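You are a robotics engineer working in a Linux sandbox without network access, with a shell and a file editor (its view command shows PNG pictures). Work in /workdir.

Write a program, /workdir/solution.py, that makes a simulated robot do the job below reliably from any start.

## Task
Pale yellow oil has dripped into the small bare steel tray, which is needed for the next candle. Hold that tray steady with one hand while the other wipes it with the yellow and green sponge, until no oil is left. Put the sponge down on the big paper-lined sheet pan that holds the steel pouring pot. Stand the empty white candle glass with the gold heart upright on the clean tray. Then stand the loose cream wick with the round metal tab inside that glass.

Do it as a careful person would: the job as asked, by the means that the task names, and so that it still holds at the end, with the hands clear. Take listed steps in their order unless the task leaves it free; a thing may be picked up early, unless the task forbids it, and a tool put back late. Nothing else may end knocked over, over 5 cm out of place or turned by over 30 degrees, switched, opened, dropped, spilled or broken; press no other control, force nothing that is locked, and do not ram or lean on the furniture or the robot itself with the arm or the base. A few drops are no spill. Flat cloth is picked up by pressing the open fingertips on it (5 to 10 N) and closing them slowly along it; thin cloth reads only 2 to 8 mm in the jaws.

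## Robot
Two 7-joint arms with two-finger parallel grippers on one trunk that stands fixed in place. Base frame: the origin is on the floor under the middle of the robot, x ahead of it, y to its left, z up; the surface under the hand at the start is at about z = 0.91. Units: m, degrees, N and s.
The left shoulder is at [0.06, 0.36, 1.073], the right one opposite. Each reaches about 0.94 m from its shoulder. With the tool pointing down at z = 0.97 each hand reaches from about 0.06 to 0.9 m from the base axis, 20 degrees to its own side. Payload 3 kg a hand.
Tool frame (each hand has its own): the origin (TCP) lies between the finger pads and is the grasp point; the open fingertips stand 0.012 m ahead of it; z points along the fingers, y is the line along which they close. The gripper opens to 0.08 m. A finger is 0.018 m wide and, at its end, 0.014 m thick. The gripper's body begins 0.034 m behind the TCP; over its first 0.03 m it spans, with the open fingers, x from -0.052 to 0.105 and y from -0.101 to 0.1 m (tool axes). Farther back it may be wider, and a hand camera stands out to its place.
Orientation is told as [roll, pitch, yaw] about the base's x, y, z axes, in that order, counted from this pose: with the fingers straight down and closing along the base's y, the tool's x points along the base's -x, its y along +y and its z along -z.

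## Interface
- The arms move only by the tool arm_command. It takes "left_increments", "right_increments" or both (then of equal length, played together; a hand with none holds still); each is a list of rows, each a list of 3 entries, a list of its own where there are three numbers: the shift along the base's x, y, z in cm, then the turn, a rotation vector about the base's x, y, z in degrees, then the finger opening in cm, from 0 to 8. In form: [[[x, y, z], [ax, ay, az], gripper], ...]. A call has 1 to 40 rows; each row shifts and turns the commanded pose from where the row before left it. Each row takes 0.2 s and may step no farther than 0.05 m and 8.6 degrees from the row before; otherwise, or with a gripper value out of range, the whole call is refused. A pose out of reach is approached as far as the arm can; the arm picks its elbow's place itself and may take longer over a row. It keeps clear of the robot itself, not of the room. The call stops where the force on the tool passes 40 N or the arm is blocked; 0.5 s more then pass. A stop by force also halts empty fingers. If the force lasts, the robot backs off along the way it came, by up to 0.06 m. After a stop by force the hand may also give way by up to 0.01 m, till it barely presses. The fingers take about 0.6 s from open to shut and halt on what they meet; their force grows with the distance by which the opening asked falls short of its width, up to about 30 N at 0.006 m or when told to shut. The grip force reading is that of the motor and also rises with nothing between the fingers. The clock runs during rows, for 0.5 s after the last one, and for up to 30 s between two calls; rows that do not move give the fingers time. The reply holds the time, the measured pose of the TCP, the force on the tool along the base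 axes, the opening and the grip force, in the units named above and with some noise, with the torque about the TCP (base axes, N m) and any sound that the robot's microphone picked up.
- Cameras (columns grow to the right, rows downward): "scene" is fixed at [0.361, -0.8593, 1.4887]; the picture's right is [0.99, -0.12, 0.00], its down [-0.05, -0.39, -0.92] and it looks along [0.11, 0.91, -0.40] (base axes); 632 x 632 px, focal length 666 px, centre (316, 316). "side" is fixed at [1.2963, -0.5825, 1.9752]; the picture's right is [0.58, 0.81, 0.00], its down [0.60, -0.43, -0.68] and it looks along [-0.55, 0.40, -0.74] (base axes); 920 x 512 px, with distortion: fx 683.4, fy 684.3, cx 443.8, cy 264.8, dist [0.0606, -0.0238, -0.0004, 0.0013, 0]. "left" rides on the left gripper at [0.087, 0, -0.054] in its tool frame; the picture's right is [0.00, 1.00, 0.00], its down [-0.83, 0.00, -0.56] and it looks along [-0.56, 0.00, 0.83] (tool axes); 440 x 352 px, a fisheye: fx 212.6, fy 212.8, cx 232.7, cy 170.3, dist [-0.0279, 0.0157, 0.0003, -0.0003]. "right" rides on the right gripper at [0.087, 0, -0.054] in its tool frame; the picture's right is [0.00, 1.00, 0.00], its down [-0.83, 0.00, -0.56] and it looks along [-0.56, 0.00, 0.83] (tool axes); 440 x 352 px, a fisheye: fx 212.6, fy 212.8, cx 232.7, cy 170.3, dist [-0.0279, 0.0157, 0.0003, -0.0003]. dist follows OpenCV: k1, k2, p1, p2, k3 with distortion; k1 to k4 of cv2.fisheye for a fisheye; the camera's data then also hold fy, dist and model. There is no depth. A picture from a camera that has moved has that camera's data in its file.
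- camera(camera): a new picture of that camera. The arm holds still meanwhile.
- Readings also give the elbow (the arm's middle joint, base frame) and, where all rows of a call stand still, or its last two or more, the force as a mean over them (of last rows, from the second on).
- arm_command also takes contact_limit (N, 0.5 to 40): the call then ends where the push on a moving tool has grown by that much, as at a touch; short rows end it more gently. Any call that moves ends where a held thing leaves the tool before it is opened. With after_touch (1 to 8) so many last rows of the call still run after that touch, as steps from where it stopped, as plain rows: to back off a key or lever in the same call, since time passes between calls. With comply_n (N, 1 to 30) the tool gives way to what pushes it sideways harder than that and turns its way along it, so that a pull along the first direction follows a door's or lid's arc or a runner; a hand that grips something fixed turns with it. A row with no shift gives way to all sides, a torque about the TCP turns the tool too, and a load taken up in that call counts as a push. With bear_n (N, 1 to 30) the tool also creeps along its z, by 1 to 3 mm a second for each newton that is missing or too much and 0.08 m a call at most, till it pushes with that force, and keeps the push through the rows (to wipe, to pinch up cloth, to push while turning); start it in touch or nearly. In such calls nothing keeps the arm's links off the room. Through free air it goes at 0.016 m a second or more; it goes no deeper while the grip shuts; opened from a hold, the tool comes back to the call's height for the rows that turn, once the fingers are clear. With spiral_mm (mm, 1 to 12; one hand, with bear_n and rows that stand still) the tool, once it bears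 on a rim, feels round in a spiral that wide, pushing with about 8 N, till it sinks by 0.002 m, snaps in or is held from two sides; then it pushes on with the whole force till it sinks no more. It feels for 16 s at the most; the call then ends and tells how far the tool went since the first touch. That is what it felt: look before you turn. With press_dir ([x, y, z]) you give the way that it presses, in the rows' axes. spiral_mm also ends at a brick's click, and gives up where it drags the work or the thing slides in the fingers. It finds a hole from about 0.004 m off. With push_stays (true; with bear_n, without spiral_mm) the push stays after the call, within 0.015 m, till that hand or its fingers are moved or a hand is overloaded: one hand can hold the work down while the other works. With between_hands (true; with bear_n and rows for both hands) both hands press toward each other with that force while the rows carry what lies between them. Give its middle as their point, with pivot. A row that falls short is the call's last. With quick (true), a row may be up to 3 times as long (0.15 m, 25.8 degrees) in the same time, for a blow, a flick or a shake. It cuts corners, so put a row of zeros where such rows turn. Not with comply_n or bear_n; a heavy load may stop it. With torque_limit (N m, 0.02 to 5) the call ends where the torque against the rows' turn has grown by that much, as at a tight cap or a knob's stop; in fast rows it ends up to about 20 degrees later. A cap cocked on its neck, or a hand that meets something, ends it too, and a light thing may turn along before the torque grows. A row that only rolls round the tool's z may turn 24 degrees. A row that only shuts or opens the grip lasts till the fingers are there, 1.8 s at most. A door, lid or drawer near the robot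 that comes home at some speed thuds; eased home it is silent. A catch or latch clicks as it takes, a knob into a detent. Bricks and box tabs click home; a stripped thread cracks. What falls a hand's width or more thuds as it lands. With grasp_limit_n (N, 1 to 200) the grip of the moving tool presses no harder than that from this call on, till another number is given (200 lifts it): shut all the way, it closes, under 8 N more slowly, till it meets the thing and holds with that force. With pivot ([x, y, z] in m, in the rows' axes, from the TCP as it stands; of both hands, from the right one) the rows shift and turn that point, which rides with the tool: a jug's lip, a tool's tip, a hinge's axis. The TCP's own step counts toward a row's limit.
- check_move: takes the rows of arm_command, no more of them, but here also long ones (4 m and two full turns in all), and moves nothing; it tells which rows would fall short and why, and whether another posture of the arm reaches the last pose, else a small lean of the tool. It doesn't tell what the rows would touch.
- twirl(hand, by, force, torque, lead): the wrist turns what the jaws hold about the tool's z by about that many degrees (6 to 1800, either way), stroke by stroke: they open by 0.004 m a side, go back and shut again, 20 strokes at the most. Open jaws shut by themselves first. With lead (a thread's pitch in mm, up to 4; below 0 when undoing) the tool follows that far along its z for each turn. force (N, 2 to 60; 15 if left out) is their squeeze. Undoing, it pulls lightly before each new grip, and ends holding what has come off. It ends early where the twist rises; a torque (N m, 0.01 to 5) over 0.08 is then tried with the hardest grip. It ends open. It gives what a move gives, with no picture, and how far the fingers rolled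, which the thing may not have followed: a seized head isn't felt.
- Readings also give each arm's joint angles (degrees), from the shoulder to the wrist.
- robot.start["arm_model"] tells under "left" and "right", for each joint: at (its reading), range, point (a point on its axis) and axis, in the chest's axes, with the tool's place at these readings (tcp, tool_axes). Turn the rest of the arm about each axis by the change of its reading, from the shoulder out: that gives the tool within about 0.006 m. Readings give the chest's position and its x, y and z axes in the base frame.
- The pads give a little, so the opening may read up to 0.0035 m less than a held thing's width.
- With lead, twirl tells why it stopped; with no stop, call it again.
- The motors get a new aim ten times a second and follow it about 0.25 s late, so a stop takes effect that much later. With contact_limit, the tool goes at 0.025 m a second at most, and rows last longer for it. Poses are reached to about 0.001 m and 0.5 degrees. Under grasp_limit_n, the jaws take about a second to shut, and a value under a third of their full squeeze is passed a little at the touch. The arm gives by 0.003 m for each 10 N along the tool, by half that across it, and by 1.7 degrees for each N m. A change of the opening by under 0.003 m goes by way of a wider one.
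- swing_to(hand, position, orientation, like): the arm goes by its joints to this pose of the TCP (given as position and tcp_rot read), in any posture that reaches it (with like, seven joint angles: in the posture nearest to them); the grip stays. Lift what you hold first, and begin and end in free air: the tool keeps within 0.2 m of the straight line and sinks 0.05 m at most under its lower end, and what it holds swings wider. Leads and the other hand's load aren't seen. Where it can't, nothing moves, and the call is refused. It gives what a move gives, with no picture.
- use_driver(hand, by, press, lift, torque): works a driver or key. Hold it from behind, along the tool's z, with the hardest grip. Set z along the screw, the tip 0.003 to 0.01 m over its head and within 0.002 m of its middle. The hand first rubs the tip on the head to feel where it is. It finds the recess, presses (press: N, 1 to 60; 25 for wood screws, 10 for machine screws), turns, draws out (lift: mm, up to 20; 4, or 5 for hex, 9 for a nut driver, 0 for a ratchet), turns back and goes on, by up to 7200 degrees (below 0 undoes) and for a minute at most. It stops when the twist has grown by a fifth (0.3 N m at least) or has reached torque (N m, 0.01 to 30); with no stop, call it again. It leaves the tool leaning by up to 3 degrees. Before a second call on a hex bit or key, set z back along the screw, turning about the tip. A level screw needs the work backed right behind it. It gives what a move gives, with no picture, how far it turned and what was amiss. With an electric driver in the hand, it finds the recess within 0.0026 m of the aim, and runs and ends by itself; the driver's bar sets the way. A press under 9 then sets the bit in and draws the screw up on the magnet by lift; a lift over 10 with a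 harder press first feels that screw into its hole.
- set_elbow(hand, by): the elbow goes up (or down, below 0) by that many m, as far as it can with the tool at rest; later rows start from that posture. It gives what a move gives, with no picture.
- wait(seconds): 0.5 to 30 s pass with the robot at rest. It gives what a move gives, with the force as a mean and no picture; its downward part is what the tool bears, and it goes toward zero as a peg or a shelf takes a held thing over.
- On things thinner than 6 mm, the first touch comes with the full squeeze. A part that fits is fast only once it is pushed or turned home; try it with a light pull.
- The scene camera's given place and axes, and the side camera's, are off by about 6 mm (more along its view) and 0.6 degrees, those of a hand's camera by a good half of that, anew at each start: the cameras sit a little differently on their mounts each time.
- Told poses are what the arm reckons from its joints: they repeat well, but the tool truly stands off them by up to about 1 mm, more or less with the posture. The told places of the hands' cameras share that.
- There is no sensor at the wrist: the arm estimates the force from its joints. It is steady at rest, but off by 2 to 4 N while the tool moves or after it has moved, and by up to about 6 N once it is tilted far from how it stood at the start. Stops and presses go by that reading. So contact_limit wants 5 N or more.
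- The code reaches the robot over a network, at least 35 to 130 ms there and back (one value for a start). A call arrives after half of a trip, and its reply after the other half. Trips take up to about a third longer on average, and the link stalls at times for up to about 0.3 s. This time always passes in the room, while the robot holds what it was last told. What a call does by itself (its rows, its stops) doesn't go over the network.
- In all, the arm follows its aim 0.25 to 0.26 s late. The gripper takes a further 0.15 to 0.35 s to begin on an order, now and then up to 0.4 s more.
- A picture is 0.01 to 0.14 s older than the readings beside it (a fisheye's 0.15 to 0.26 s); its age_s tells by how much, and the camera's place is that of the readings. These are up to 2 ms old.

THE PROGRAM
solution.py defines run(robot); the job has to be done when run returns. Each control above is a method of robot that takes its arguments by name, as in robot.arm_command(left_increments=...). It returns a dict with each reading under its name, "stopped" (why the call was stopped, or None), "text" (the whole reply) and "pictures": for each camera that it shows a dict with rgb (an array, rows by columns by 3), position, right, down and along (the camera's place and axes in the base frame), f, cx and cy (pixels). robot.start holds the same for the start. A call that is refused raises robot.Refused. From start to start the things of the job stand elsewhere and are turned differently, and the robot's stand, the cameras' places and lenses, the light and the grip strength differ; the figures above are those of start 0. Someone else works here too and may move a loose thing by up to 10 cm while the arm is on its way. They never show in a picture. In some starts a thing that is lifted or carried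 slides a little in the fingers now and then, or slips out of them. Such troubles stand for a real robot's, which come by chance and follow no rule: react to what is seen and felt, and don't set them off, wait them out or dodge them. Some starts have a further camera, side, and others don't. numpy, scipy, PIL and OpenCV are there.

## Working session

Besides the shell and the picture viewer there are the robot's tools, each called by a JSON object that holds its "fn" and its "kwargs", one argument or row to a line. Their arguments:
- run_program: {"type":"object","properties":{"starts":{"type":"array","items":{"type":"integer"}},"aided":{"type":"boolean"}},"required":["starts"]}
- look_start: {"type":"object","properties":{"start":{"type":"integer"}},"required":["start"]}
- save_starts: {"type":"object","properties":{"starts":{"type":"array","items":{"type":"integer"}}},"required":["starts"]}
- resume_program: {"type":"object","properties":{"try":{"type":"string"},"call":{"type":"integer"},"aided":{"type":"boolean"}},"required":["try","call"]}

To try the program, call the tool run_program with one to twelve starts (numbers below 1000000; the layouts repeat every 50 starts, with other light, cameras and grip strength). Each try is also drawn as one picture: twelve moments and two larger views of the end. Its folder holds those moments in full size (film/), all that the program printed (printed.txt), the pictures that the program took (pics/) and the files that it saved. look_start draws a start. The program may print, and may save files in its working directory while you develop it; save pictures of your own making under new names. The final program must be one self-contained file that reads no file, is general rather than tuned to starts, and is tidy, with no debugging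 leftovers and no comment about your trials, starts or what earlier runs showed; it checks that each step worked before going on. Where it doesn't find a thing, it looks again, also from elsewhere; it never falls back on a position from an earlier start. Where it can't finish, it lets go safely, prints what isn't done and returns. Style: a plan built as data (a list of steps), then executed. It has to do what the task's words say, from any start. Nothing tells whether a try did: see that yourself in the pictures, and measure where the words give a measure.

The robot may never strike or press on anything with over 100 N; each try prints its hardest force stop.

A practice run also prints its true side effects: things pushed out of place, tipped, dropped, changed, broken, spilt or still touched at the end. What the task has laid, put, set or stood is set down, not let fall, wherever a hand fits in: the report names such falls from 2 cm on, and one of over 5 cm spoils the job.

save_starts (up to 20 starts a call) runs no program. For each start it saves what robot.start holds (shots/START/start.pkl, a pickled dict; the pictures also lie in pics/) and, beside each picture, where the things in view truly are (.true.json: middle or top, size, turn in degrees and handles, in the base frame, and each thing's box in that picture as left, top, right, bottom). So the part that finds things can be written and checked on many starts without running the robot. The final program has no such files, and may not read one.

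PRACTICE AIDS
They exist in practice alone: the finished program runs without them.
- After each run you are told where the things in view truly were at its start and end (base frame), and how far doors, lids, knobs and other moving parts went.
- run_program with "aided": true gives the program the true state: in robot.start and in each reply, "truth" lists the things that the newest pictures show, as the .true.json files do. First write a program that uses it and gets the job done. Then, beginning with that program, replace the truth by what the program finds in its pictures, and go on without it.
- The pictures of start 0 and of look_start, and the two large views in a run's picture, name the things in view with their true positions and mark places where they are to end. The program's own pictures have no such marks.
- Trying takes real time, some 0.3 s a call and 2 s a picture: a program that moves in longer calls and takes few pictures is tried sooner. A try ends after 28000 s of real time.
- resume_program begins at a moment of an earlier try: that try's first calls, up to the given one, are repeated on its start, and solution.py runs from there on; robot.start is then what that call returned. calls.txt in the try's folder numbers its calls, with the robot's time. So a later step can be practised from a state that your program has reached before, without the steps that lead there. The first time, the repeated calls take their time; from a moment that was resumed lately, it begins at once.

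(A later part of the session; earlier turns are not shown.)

```bash
cd /workdir && ls && wc -l src/*.py solution.py && cat build.sh && cat src/e_steps.py
```

```text
build.sh
dev
log.txt
pics
runs
shots
solution.py
src
start0
summ.py
   272 src/a_geometry.py
   336 src/b_view.py
   127 src/c_choices.py
   171 src/d_arms.py
   485 src/e_steps.py
  1460 solution.py
  2851 total
#!/bin/bash
cd /workdir
if [ "$1" = final ]; then cat src/[a-e]_*.py | grep -vE '^\s+(re)?fi(nd|t)_[a-z_]+\.(fit|stain) = ' > solution.py; else cat src/[a-e]_*.py dev/debug.py $1 > solution.py; fi
python -c "import solution" && wc -l solution.py


# ---------------------------------------------------------------- what is known, and looking again

class Job:
    """The arms, and where each thing was last seen."""

    def __init__(self, robot):
        self.arms = Arms(robot)
        self.pan = self.tray = self.oil = self.sponge = self.glass = self.wick = None
        self.pan_views = []
        self.wipe = None            # the Wipe that was chosen
        self.sponge_home = None     # where the sponge was first taken from
        self.held_wick = None       # the wick's frame as seen from the hand that has it

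    def sponge_hand(self):
        return next((hand for hand in HANDS if self.arms.load[hand] == 'sponge'), None)

    def find_wick(self, views, area):
        rims = [rim_balls(self.pan, PAN_HALF - 0.011, TABLE_Z + 0.017, 0.02),
                rim_balls(self.tray, TRAY_HALF - 0.004, TABLE_Z + 0.008, 0.008)]
        return find_lying_wick(views, area, np.vstack(rims))


def lookouts(hand, near):
    """Poses to look from: over the place where the thing was last seen, then over the whole work area."""
    spots = [(0.44, 0.2 * SIDE[hand]), (0.66, 0.15 * SIDE[hand]), (0.66, -0.1 * SIDE[hand]), (0.44, -0.1 * SIDE[hand])]
    spots = spots if near is None else [near[:2]] + sorted(spots, key=lambda spot: length(near[:2] - spot))
    return [within_reach(hand, Pose([max(x - 0.02, 0.36), y, z], -turn * SIDE[hand], 5))
            for z, turn in ((1.15, 10), (1.09, 50)) for x, y in spots]


def search(job, hand, what, find, near=None):
    """Looks from one place after another until find sees the thing."""
    for pose in lookouts(hand, near):
        job.arms.travel(hand, pose)
        found = find([job.arms.look(hand)], WORK_AREA)
        if found is not None:
            return found
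    raise Trouble(f"the {what} can't be seen")


def close_in(job, hand, what, find, thing, grip, hover):
    """Hovers over the grip and looks again, until the thing lies where the hand expects it. Returns where."""
    if thing is None or what in job.arms.loose_at:
        thing = search(job, hand, what, find, job.arms.loose_at.get(what, job.pan))
        job.arms.loose_at.pop(what, None)
    for _ in range(5):
        expected = grip(thing)
        job.arms.travel(hand, within_reach(hand, expected.shifted(hover * UP)), height=1.04)
        thing = find([job.arms.look(hand)], around(expected.position, 0.2))
        if thing is None:
            thing = search(job, hand, what, find, expected.position)
        elif (length(grip(thing).position - expected.position) < 0.02
              and abs(wrap(grip(thing).angles[0] - expected.angles[0], 180)) < 15):
            return thing
    raise Trouble(f"the {what} doesn't stay in one place")


# ---------------------------------------------------------------- the steps

def survey(job):
    arms = job.arms
    views = [arms.view(hand, arms.robot.start['pictures'][hand]) for hand in HANDS]
    job.pan, job.tray = find_pan(views), find_tray(views)
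    if job.pan is None:
        job.pan = search(job, 'right', 'sheet pan', find_pan)
    if job.tray is None:
        job.tray = search(job, 'left', 'tray', find_tray)
    over_tray = Pose([max(job.tray[0] - 0.04, 0.36), job.tray[1] + 0.06, 1.16], -15)
    over_pan = Pose([job.pan[0] - 0.07, min(job.pan[1] - 0.04, job.tray[1] - 0.24), 1.13], 10)
    arms.travel('left', over_tray, within_reach('right', over_pan))
    close = [arms.look(hand) for hand in HANDS]
    job.pan_views = close[1:]
    job.glass = find_glass(close[1:], around(job.pan, 0.26))
    job.wick = job.find_wick(close[1:], around(job.pan, 0.26))
    job.sponge = find_sponge(close + views)
    tray = find_tray(close[:1], around(job.tray, 0.25))
    job.tray = job.tray if tray is None else tray
    job.oil = find_oil(close[:1] + views, job.tray)[0]
    if not len(job.oil):
        job.tray, job.oil = search(job, 'left', 'oil', find_oily_tray, job.tray)


def find_oily_tray(views, area):
    tray = find_tray(views, area)
    oil = () if tray is None else find_oil(views, tray)[0]
    return (tray, oil) if len(oil) else None


def pick_up_sponge(job, hand, next_yaw=None):
    arms = job.arms
    if job.sponge_hand() == OTHER[hand]:
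        lay_sponge(job, OTHER[hand], sponge_grip(OTHER[hand], job.sponge_home))
    if job.sponge_hand() == hand:
        return
    arms.opening[hand] = 0.08
    job.sponge = close_in(job, hand, 'sponge', find_sponge, job.sponge,
                          lambda sponge: sponge_grip(hand, sponge, next_yaw), 0.1)
    job.sponge_home = job.sponge if job.sponge_home is None else job.sponge_home
    yaw = arms.pose(hand).angles[0]
    grip = Pose(at_height(job.sponge, SPONGE_GRIP_Z), yaw + wrap(job.sponge[2] - yaw, 180), SPONGE_PITCH)
    arms.go(hand, grip.shifted(0.026 * UP), rest=0)
    if arms.feel(hand, grip, 7) and arms.pose(hand).position[2] > SPONGE_GRIP_Z + 0.006:
        raise Trouble('the fingers met something on their way round the sponge')
    arms.seize(hand, 'sponge', SPONGE_SQUEEZED)
    arms.go(hand, within_reach(hand, grip.shifted(0.05 * UP)), step=0.025, rest=0)


def lay_sponge(job, hand, rest):
    arms = job.arms
    arms.travel(hand, within_reach(hand, rest.shifted(0.025 * UP)), height=1.04)
    arms.feel(hand, rest.at_height(SPONGE_GRIP_Z - 0.002), 5)
    job.sponge = np.r_[arms.pose(hand).position[:2], rest.angles[0]]
    arms.release(hand, 0.049, 0.057, 0.074)
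    arms.go(hand, arms.pose(hand).backed(0.03), within_reach(hand, rest.shifted(0.1 * UP)), step=0.018)


def take_sponge(job):
    job.wipe = choose_wipe(job.tray, job.oil, job.sponge_hand())
    pick_up_sponge(job, job.wipe.hand, job.wipe.yaw)


def waiting_pose(job):
    """Where the sponge waits beside the tray, far enough off not to be mirrored in it."""
    hand = job.wipe.hand
    return Pose([np.clip(job.tray[0], 0.42, 0.48), job.tray[1] + 0.29 * SIDE[hand], 1.04], job.wipe.yaw, SPONGE_PITCH)


def inspect_tray(job):
    """The holding hand looks into the tray from two heights, and from other sides if glare hides the floor.

    Returns the oil, the share of the floor that could be judged, and whether the tray lay where it was expected.
    """
    arms, hand, hold = job.arms, OTHER[job.wipe.hand], job.wipe.hold
    inward = 0.05 * unit(at_height(job.tray, HOLD_Z) - hold.position)
    poses = [hold.shifted(0.17 * UP + inward), hold.shifted(0.09 * UP)]
    views, known = [], job.tray
    for pose in sorted(poses, key=lambda pose: length(pose.position - arms.pose(hand).position)):
        arms.travel(hand, pose, waiting_pose(job), height=1.01)
        views.append(arms.look(hand))
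    tray = find_tray(views, around(known, 0.26))
    last = find_tray(views[-1:], around(known, 0.26))
    if tray is None or last is None or length(last[:2] - tray[:2]) > 0.012:
        tray = search(job, hand, 'tray', find_tray, known) if last is None else last
        views = [arms.look(hand)]
    job.tray = np.r_[tray[:2], known[2] + wrap(tray[2] - known[2], 180)]
    oil, judged = find_oil(views, job.tray)
    over = at_height(job.tray, 1.09)
    yaws = easy_yaw(hand, over) + np.array([-125, -45, 45, 125])
    for yaw in sorted(yaws, key=lambda yaw: -abs(wrap(yaw - hold.angles[0]))):
        if judged < 0.85 and not len(oil):
            arms.travel(hand, Pose(over, yaw), waiting_pose(job), height=1.04)
            views.append(arms.look(hand))
            oil, judged = find_oil(views, job.tray)
    return oil, judged, length(job.tray[:2] - known[:2]) < 0.02 and abs(job.tray[2] - known[2]) < 10


def hold_tray(job):
    arms, hand = job.arms, OTHER[job.wipe.hand]
    arms.opening[hand] = HOLD_OPENING
    for _ in range(3):
        oil, _, in_place = inspect_tray(job)
        job.oil = oil if len(oil) else job.oil
        job.wipe = choose_wipe(job.tray, job.oil, job.wipe.hand)
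        if job.wipe.hand == hand:
            raise Trouble('as the tray lies now, the hands have to change parts')
        if in_place:
            break
    hold = job.wipe.hold
    arms.travel(hand, hold.shifted(0.018 * UP), waiting_pose(job), height=0.98)
    if job.wipe.crowded:
        arms.lower_elbow(hand, 0.07)
    if not arms.feel(hand, hold.shifted(-0.007 * UP), 5) or arms.pose(hand).position[2] > HOLD_Z + 0.006:
        raise Trouble("the fingers didn't come down on the tray's floor")
    arms.go(hand, rest=6, bear_n=12, push_stays=True, press_dir=[0, 0, -1])


def wipe_tray(job):
    arms, wipe = job.arms, job.wipe
    poses = [Pose(point, wipe.yaw, SPONGE_PITCH)
             for point in placed(job.tray, raised(wipe_strokes(wipe), SPONGE_GRIP_Z))]
    outward = 0.04 * unit(at_height(poses[0].position - wipe.hold.position, 0))
    job.sponge = np.r_[poses[0].position[:2], wipe.yaw]
    arms.go(wipe.hand, poses[0].shifted(outward + 0.05 * UP), poses[0].shifted(0.02 * UP), step=0.03, rest=0)
    arms.feel(wipe.hand, poses[0].shifted(-0.003 * UP), 5)
    bear = dict(bear_n=6, press_dir=[0, 0, -1])
    arms.go(wipe.hand, rest=5, **bear)
    for part in (poses[1:5], poses[5:10], poses[10:14], poses[14:]):       # a stroke ends early at the other arm
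        z = max(arms.pose(wipe.hand).position[2], SPONGE_GRIP_Z - 0.002)
        arms.go(wipe.hand, *(pose.at_height(z) for pose in part), step=0.014, rest=0, slack=0.06, **bear)
    arms.go(wipe.hand, poses[-1].shifted(0.03 * UP), poses[-1].shifted(outward + 0.06 * UP), step=0.03, rest=0)


def check_tray_clean(job):
    oil, judged, _ = inspect_tray(job)
    if len(oil):
        job.oil = oil
        raise Trouble('oil is still to be seen in the tray')
    if judged < 0.7:
        raise Trouble("glare hides too much of the tray's floor")


def put_sponge_on_pan(job):
    arms = job.arms
    posts = [] if job.glass is None else [glass_post(job.glass)]
    for hand in (job.sponge_hand() or 'right', 'right'):
        rest = sponge_rest(hand, job.pan_views, job.pan, job.wick, posts)
        if rest is not None:
            break
    else:
        arms.travel('right', lookouts('right', job.pan - [0.08, 0.08, 0])[0], height=1.04)
        job.pan_views = [arms.look('right')]
        raise Trouble('no bare paper is to be seen for the sponge')
    pick_up_sponge(job, hand, rest.angles[0])
    job.sponge = np.r_[rest.position[:2], rest.angles[0]]
    arms.travel(hand, within_reach(hand, rest.shifted(0.12 * UP)), height=1.04)
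    view = arms.look(hand)
    under = placed(job.sponge, filled(SPONGE_HALF - 0.004, FLOOR_Z, 0.003))[None]
    if (view.read(view.paper, under) < -0.5).mean() > 0.02:
        job.pan_views = job.pan_views + [view, view]
        raise Trouble('something lies where the sponge was to go')
    lay_sponge(job, hand, rest)


def check_sponge_on_pan(job):
    hand = min(HANDS, key=lambda hand: length(job.arms.pose(hand).position[:2] - job.sponge[:2]))
    sponge = find_sponge([job.arms.look(hand)], around(job.sponge, 0.2))
    job.sponge = search(job, 'right', 'sponge', find_sponge, job.sponge) if sponge is None else sponge
    if not lies_within(placed(job.sponge, outline(SPONGE_HALF, 0)), job.pan, PAPER_HALF + 0.012):
        raise Trouble("the sponge doesn't lie on the pan's paper")


def lies_within(points, flat, half):
    offsets = np.atleast_2d(points)[:, :2] - flat[:2]
    return all((np.abs(offsets @ heading(flat[2] + 90 * k)[:2]) <= half[k]).all() for k in (0, 1))


def take_glass(job):
    arms = job.arms
    if arms.load['right'] == 'glass':
        return
    arms.opening['right'] = 0.034
    job.glass = close_in(job, 'right', 'glass', find_glass, job.glass, glass_grip, 0.09)
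    grip = glass_grip(job.glass)
    arms.go('right', grip.shifted(0.036 * UP), rest=0)
    if arms.feel('right', grip) and arms.pose('right').position[2] > GLASS_GRIP_Z + 0.005:
        raise Trouble("the fingers met something on their way round the glass's wall")
    arms.seize('right', 'glass')
    arms.go('right', grip.shifted(0.042 * UP), step=0.014, rest=0)


def watch_tray(job):
    """The left hand looks at the tray from beside it. Tells whether the tray lay where it was expected."""
    arms, known = job.arms, job.tray
    for aside, yaw in ((0, -80), (-0.08, -62), (0.14, -104)):
        pose = Pose([max(known[0] - 0.02 + aside, 0.3), known[1] + 0.32, 1.16], yaw, -12)
        arms.go('left', *arms.route('left', pose))
        tray = find_tray([arms.look('left')], around(known, 0.28))
        if tray is not None:
            if length(tray[:2] - known[:2]) < 0.015 and abs(wrap(tray[2] - known[2], 180)) < 8:
                return True
            job.tray = tray
            return False
    raise Trouble("the tray can't be seen")


def stand_glass_on_tray(job):
    """The glass is carried low, and is first drawn back from its neighbours in the pan."""
    arms = job.arms
    start = arms.pose('right')
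    if start.position[0] > job.pan[0] - 0.1:
        arms.go('right', start.shifted([-0.09, 0, 0]), step=0.02, rest=0)
    for _ in range(3):
        place = glass_grip(job.tray)
        arms.go('right', place.shifted(0.042 * UP), step=0.02)
        if watch_tray(job):
            break
    arms.go('right', place.shifted(0.022 * UP), step=0.014, rest=0)
    if not arms.feel('right', place.shifted(-0.008 * UP)):
        raise Trouble("the glass didn't meet the tray")
    job.glass = job.tray[:2]
    arms.release('right', 0.009, 0.034)
    arms.go('right', place.shifted(0.04 * UP), place.shifted(0.11 * UP), step=0.02)


def check_glass_on_tray(job):
    glass = find_glass([job.arms.look('right')], around(job.glass, 0.15))
    job.glass = search(job, 'right', 'glass', find_glass, job.glass) if glass is None else glass
    watch_tray(job)
    if not lies_within(job.glass, job.tray, TRAY_FLOOR_HALF - GLASS_RADIUS + 0.008):
        raise Trouble("the glass doesn't stand on the tray's floor")


def look_into_glass(job):
    """The left hand looks from two sides, above a standing wick's tip. Returns the wick's frame, or None."""
    arms = job.arms
    for _ in range(2):
        over = Pose(at_height(job.glass, 1.125), bearing(at_height(job.glass, 0) - SHOULDER['left']))
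        views = []
        for aside in (-0.045, 0.045):
            arms.travel('left', over.shifted(over.axes @ [-0.015, aside, 0]), height=1.11)
            views.append(arms.look('left'))
        glass = find_glass(views, around(job.glass, 0.15))
        if glass is None:
            raise Trouble("the glass can't be seen on the tray")
        job.glass, moved = glass, length(glass - job.glass)
        if moved < 0.025:
            break
    return find_wick_in_glass(views, job.glass)


def pinch_tip(job, wick):
    """The left hand takes the wick by its tip, and tries a little to either side if it closes on nothing."""
    arms = job.arms
    for miss in (0, 0.011, -0.011):
        grip = tip_grip(wick).shifted(miss * wick.axes[:, 1])
        arms.go('left', grip.backed(0.04), grip, step=0.016)
        if arms.closes_on('left', 'wick'):
            job.held_wick = relative(wick, tip_grip(wick))
            return
    arms.go('left', grip.backed(0.05), step=0.016)
    raise Trouble("the left hand didn't get hold of the wick's tip")


def take_wick_out_of_glass(job):
    """A wick that has got loose may lean in the glass. The left hand then lifts it out."""
    arms = job.arms
    wick = look_into_glass(job) if 'wick' in arms.loose_at else None
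    if wick is not None:
        arms.opening['left'] = 0.04
        arms.travel('left', tip_grip(wick).backed(0.06), height=1.12)
        pinch_tip(job, wick)
        del arms.loose_at['wick']
        arms.go('left', arms.pose('left').shifted(0.125 * UP), step=0.018, rest=0)


def take_wick(job):
    arms = job.arms
    if 'wick' in arms.load.values():
        return
    arms.opening['right'] = 0.024
    job.wick = close_in(job, 'right', 'wick', job.find_wick, job.wick, wick_grip, 0.11)
    grip = wick_grip(job.wick)
    if gap_to_posts(arm_balls('right', grip, 0.024), [glass_post(job.glass)]) < 0:
        raise Trouble('the wick lies too near the glass to be taken')
    arms.go('right', grip.shifted(0.016 * UP), step=0.03, rest=0)
    if arms.feel('right', grip.shifted(-0.008 * UP), 5) and arms.pose('right').position[2] > WICK_GRIP_Z + 0.005:
        raise Trouble('the hand met something on its way down to the wick')
    arms.go('right', grip.at_height(arms.pose('right').position[2] + 0.0005), rest=0)
    arms.seize('right', 'wick')
    job.held_wick = relative(job.wick, grip)
    arms.go('right', within_reach('right', grip.shifted(0.05 * UP)), step=0.017, rest=0)


def hand_wick_over(job):
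    """The left hand looks at the offered wick from two sides, then takes it by the tip."""
    arms = job.arms
    if arms.load['left'] == 'wick':
        return
    offer = offering_pose(job.held_wick)
    ready = tip_grip(carried(job.held_wick, offer)).backed(0.05)
    aside = 0.05 * ready.axes[:, 1]
    arms.opening['left'] = 0.04
    arms.travel('right', offer, ready.backed(0.05).shifted(0.03 * UP), height=1.04, step=0.03)
    views = []
    for pose in (ready.shifted(aside), ready.shifted(-aside)):
        arms.go('left', pose, step=0.035)
        views.append(arms.look('left'))
    wick = carried(job.held_wick, arms.pose('right'))
    pinch_tip(job, refit_wick(views, wick, WICK_LOW_GRIP, [5, 2, 3])
              or refit_wick(views, wick, WICK_LOW_GRIP, [18, 3, 10]) or wick)
    arms.release('right', 0.03)
    arms.go('right', arms.pose('right').backed(0.05), step=0.017, rest=0)
    arms.opening['right'] = 0.08


def sees_held_wick(job, view, turn):
    """Tells whether the view shows the wick in the left hand, turned by about so much at most, and notes how."""
    hand = job.arms.pose('left')
    wick = refit_wick([view], carried(job.held_wick, hand), WICK_TIP_GRIP, turn)
    job.held_wick = job.held_wick if wick is None else relative(wick, hand)
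    return wick is not None


def hang_wick(job, height, *turns):
    """Hangs the wick upright with its tab at this height over the glass's middle, as the left camera sees both."""
    arms = job.arms
    for _ in range(4):
        arms.go('left', standing_pose(job.held_wick, at_height(job.glass, height)), step=0.018)
        view = arms.look('left')
        if not any(sees_held_wick(job, view, turn) for turn in turns):
            raise Trouble("the wick isn't seen hanging from the fingers as it should")
        glass = find_glass([view], around(job.glass, 0.14))
        if glass is None:
            raise Trouble("the glass can't be seen under the wick")
        job.glass, moved = glass, length(glass - job.glass)
        if moved < 0.012 and lean_of(carried(job.held_wick, arms.pose('left'))) < 3:
            return


def hang_wick_over_glass(job):
    """The left camera can't judge a lean toward itself well, so the right one looks from the side."""
    arms, height = job.arms, FLOOR_Z + GLASS_HEIGHT + 0.025
    ready = standing_pose(job.held_wick, at_height(job.glass, height) - [0, 0.08, 0])
    aside = Pose(at_height(job.glass, 1.1) - [0, 0.27, 0], 85, -50)
    arms.travel('left', ready, aside, height=ready.position[2], step=0.025)
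    hang_wick(job, height, [3, 2, 4], [15, 12, 10])
    arms.go('right', aside.at(at_height(job.glass, 1.07) - [0, 0.12, 0]))
    sees_held_wick(job, arms.look('right'), [4, 0.3, 2])
    arms.go('right', aside, rest=0)


def stand_wick_in_glass(job):
    arms, floor = job.arms, FLOOR_Z + GLASS_FOOT + 0.001
    hang_wick(job, floor + 0.018, [0.5, 1, 3])
    tilted = Frame(job.held_wick.position, job.held_wick.axes @ turned(WICK_SET_BACK))
    pose = standing_pose(tilted, at_height(job.glass, floor))
    arms.go('left', pose.shifted(0.012 * UP), rest=0)
    if not arms.feel('left', pose.shifted(-0.016 * UP), 5):
        raise Trouble("the wick's tab didn't meet the glass's floor")
    arms.go('left', arms.pose('left').shifted(0.001 * UP), rest=0)
    arms.release('left', *np.arange(0.0055, 0.044, 0.0037))
    arms.loose_at['wick'] = arms.pose('left').position
    arms.go('left', arms.pose('left').backed(0.05), step=0.015, rest=0)


def check_wick_in_glass(job):
    wick = look_into_glass(job)
    if wick is None or lean_of(wick) > 10:
        raise Trouble("the wick isn't seen standing in the glass")


def put_back(job):
    """What is still held is lowered where it was taken from until it touches, and let go."""
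    arms = job.arms
    for hand in HANDS:
        if arms.load[hand] is not None:
            place = arms.taken_at[hand]
            arms.travel(hand, within_reach(hand, place.shifted(0.03 * UP)), height=1.04, step=0.02)
            arms.feel(hand, place.at_height(TABLE_Z + 0.012), 5)
            arms.release(hand, arms.width(hand) + 0.006, min(arms.width(hand) + 0.03, 0.08))
            arms.go(hand, within_reach(hand, arms.pose(hand).backed(0.06)), step=0.018)


def clear_hands(job):
    job.arms.travel('left', PARK['left'], height=1.13)


# ---------------------------------------------------------------- the plan

Stage = namedtuple('Stage', 'aim steps tries')

PLAN = [
    Stage('find the things', [survey], 2),
    Stage('wipe the oil out of the tray', [take_sponge, hold_tray, wipe_tray, check_tray_clean], 4),
    Stage('put the sponge down on the sheet pan', [put_sponge_on_pan, check_sponge_on_pan], 4),
    Stage('stand the glass on the tray', [take_glass, stand_glass_on_tray, check_glass_on_tray], 4),
    Stage('stand the wick in the glass', [take_wick_out_of_glass, take_wick, hand_wick_over, hang_wick_over_glass,
                                          stand_wick_in_glass, check_wick_in_glass], 4),
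]
ENDING = Stage('let go and take the hands away', [put_back, clear_hands], 3)


def carry_out(job, stage):
    """Runs the stage's steps in order, from the first again after any trouble. Tells whether they all worked."""
    for _ in range(stage.tries):
        try:
            for step in stage.steps:
                step(job)
            return True
        except (Trouble, job.arms.robot.Refused) as trouble:
            print(f'{stage.aim}: {trouble}')
            job.arms.rise()
    return False


def run(robot):
    job = Job(robot)
    undone = list(PLAN)
    while undone and carry_out(job, undone[0]):
        undone.pop(0)
    if not carry_out(job, ENDING):
        undone.append(ENDING)
    print('Not done: ' + '; '.join(stage.aim for stage in undone) if undone else 'Done.')
```

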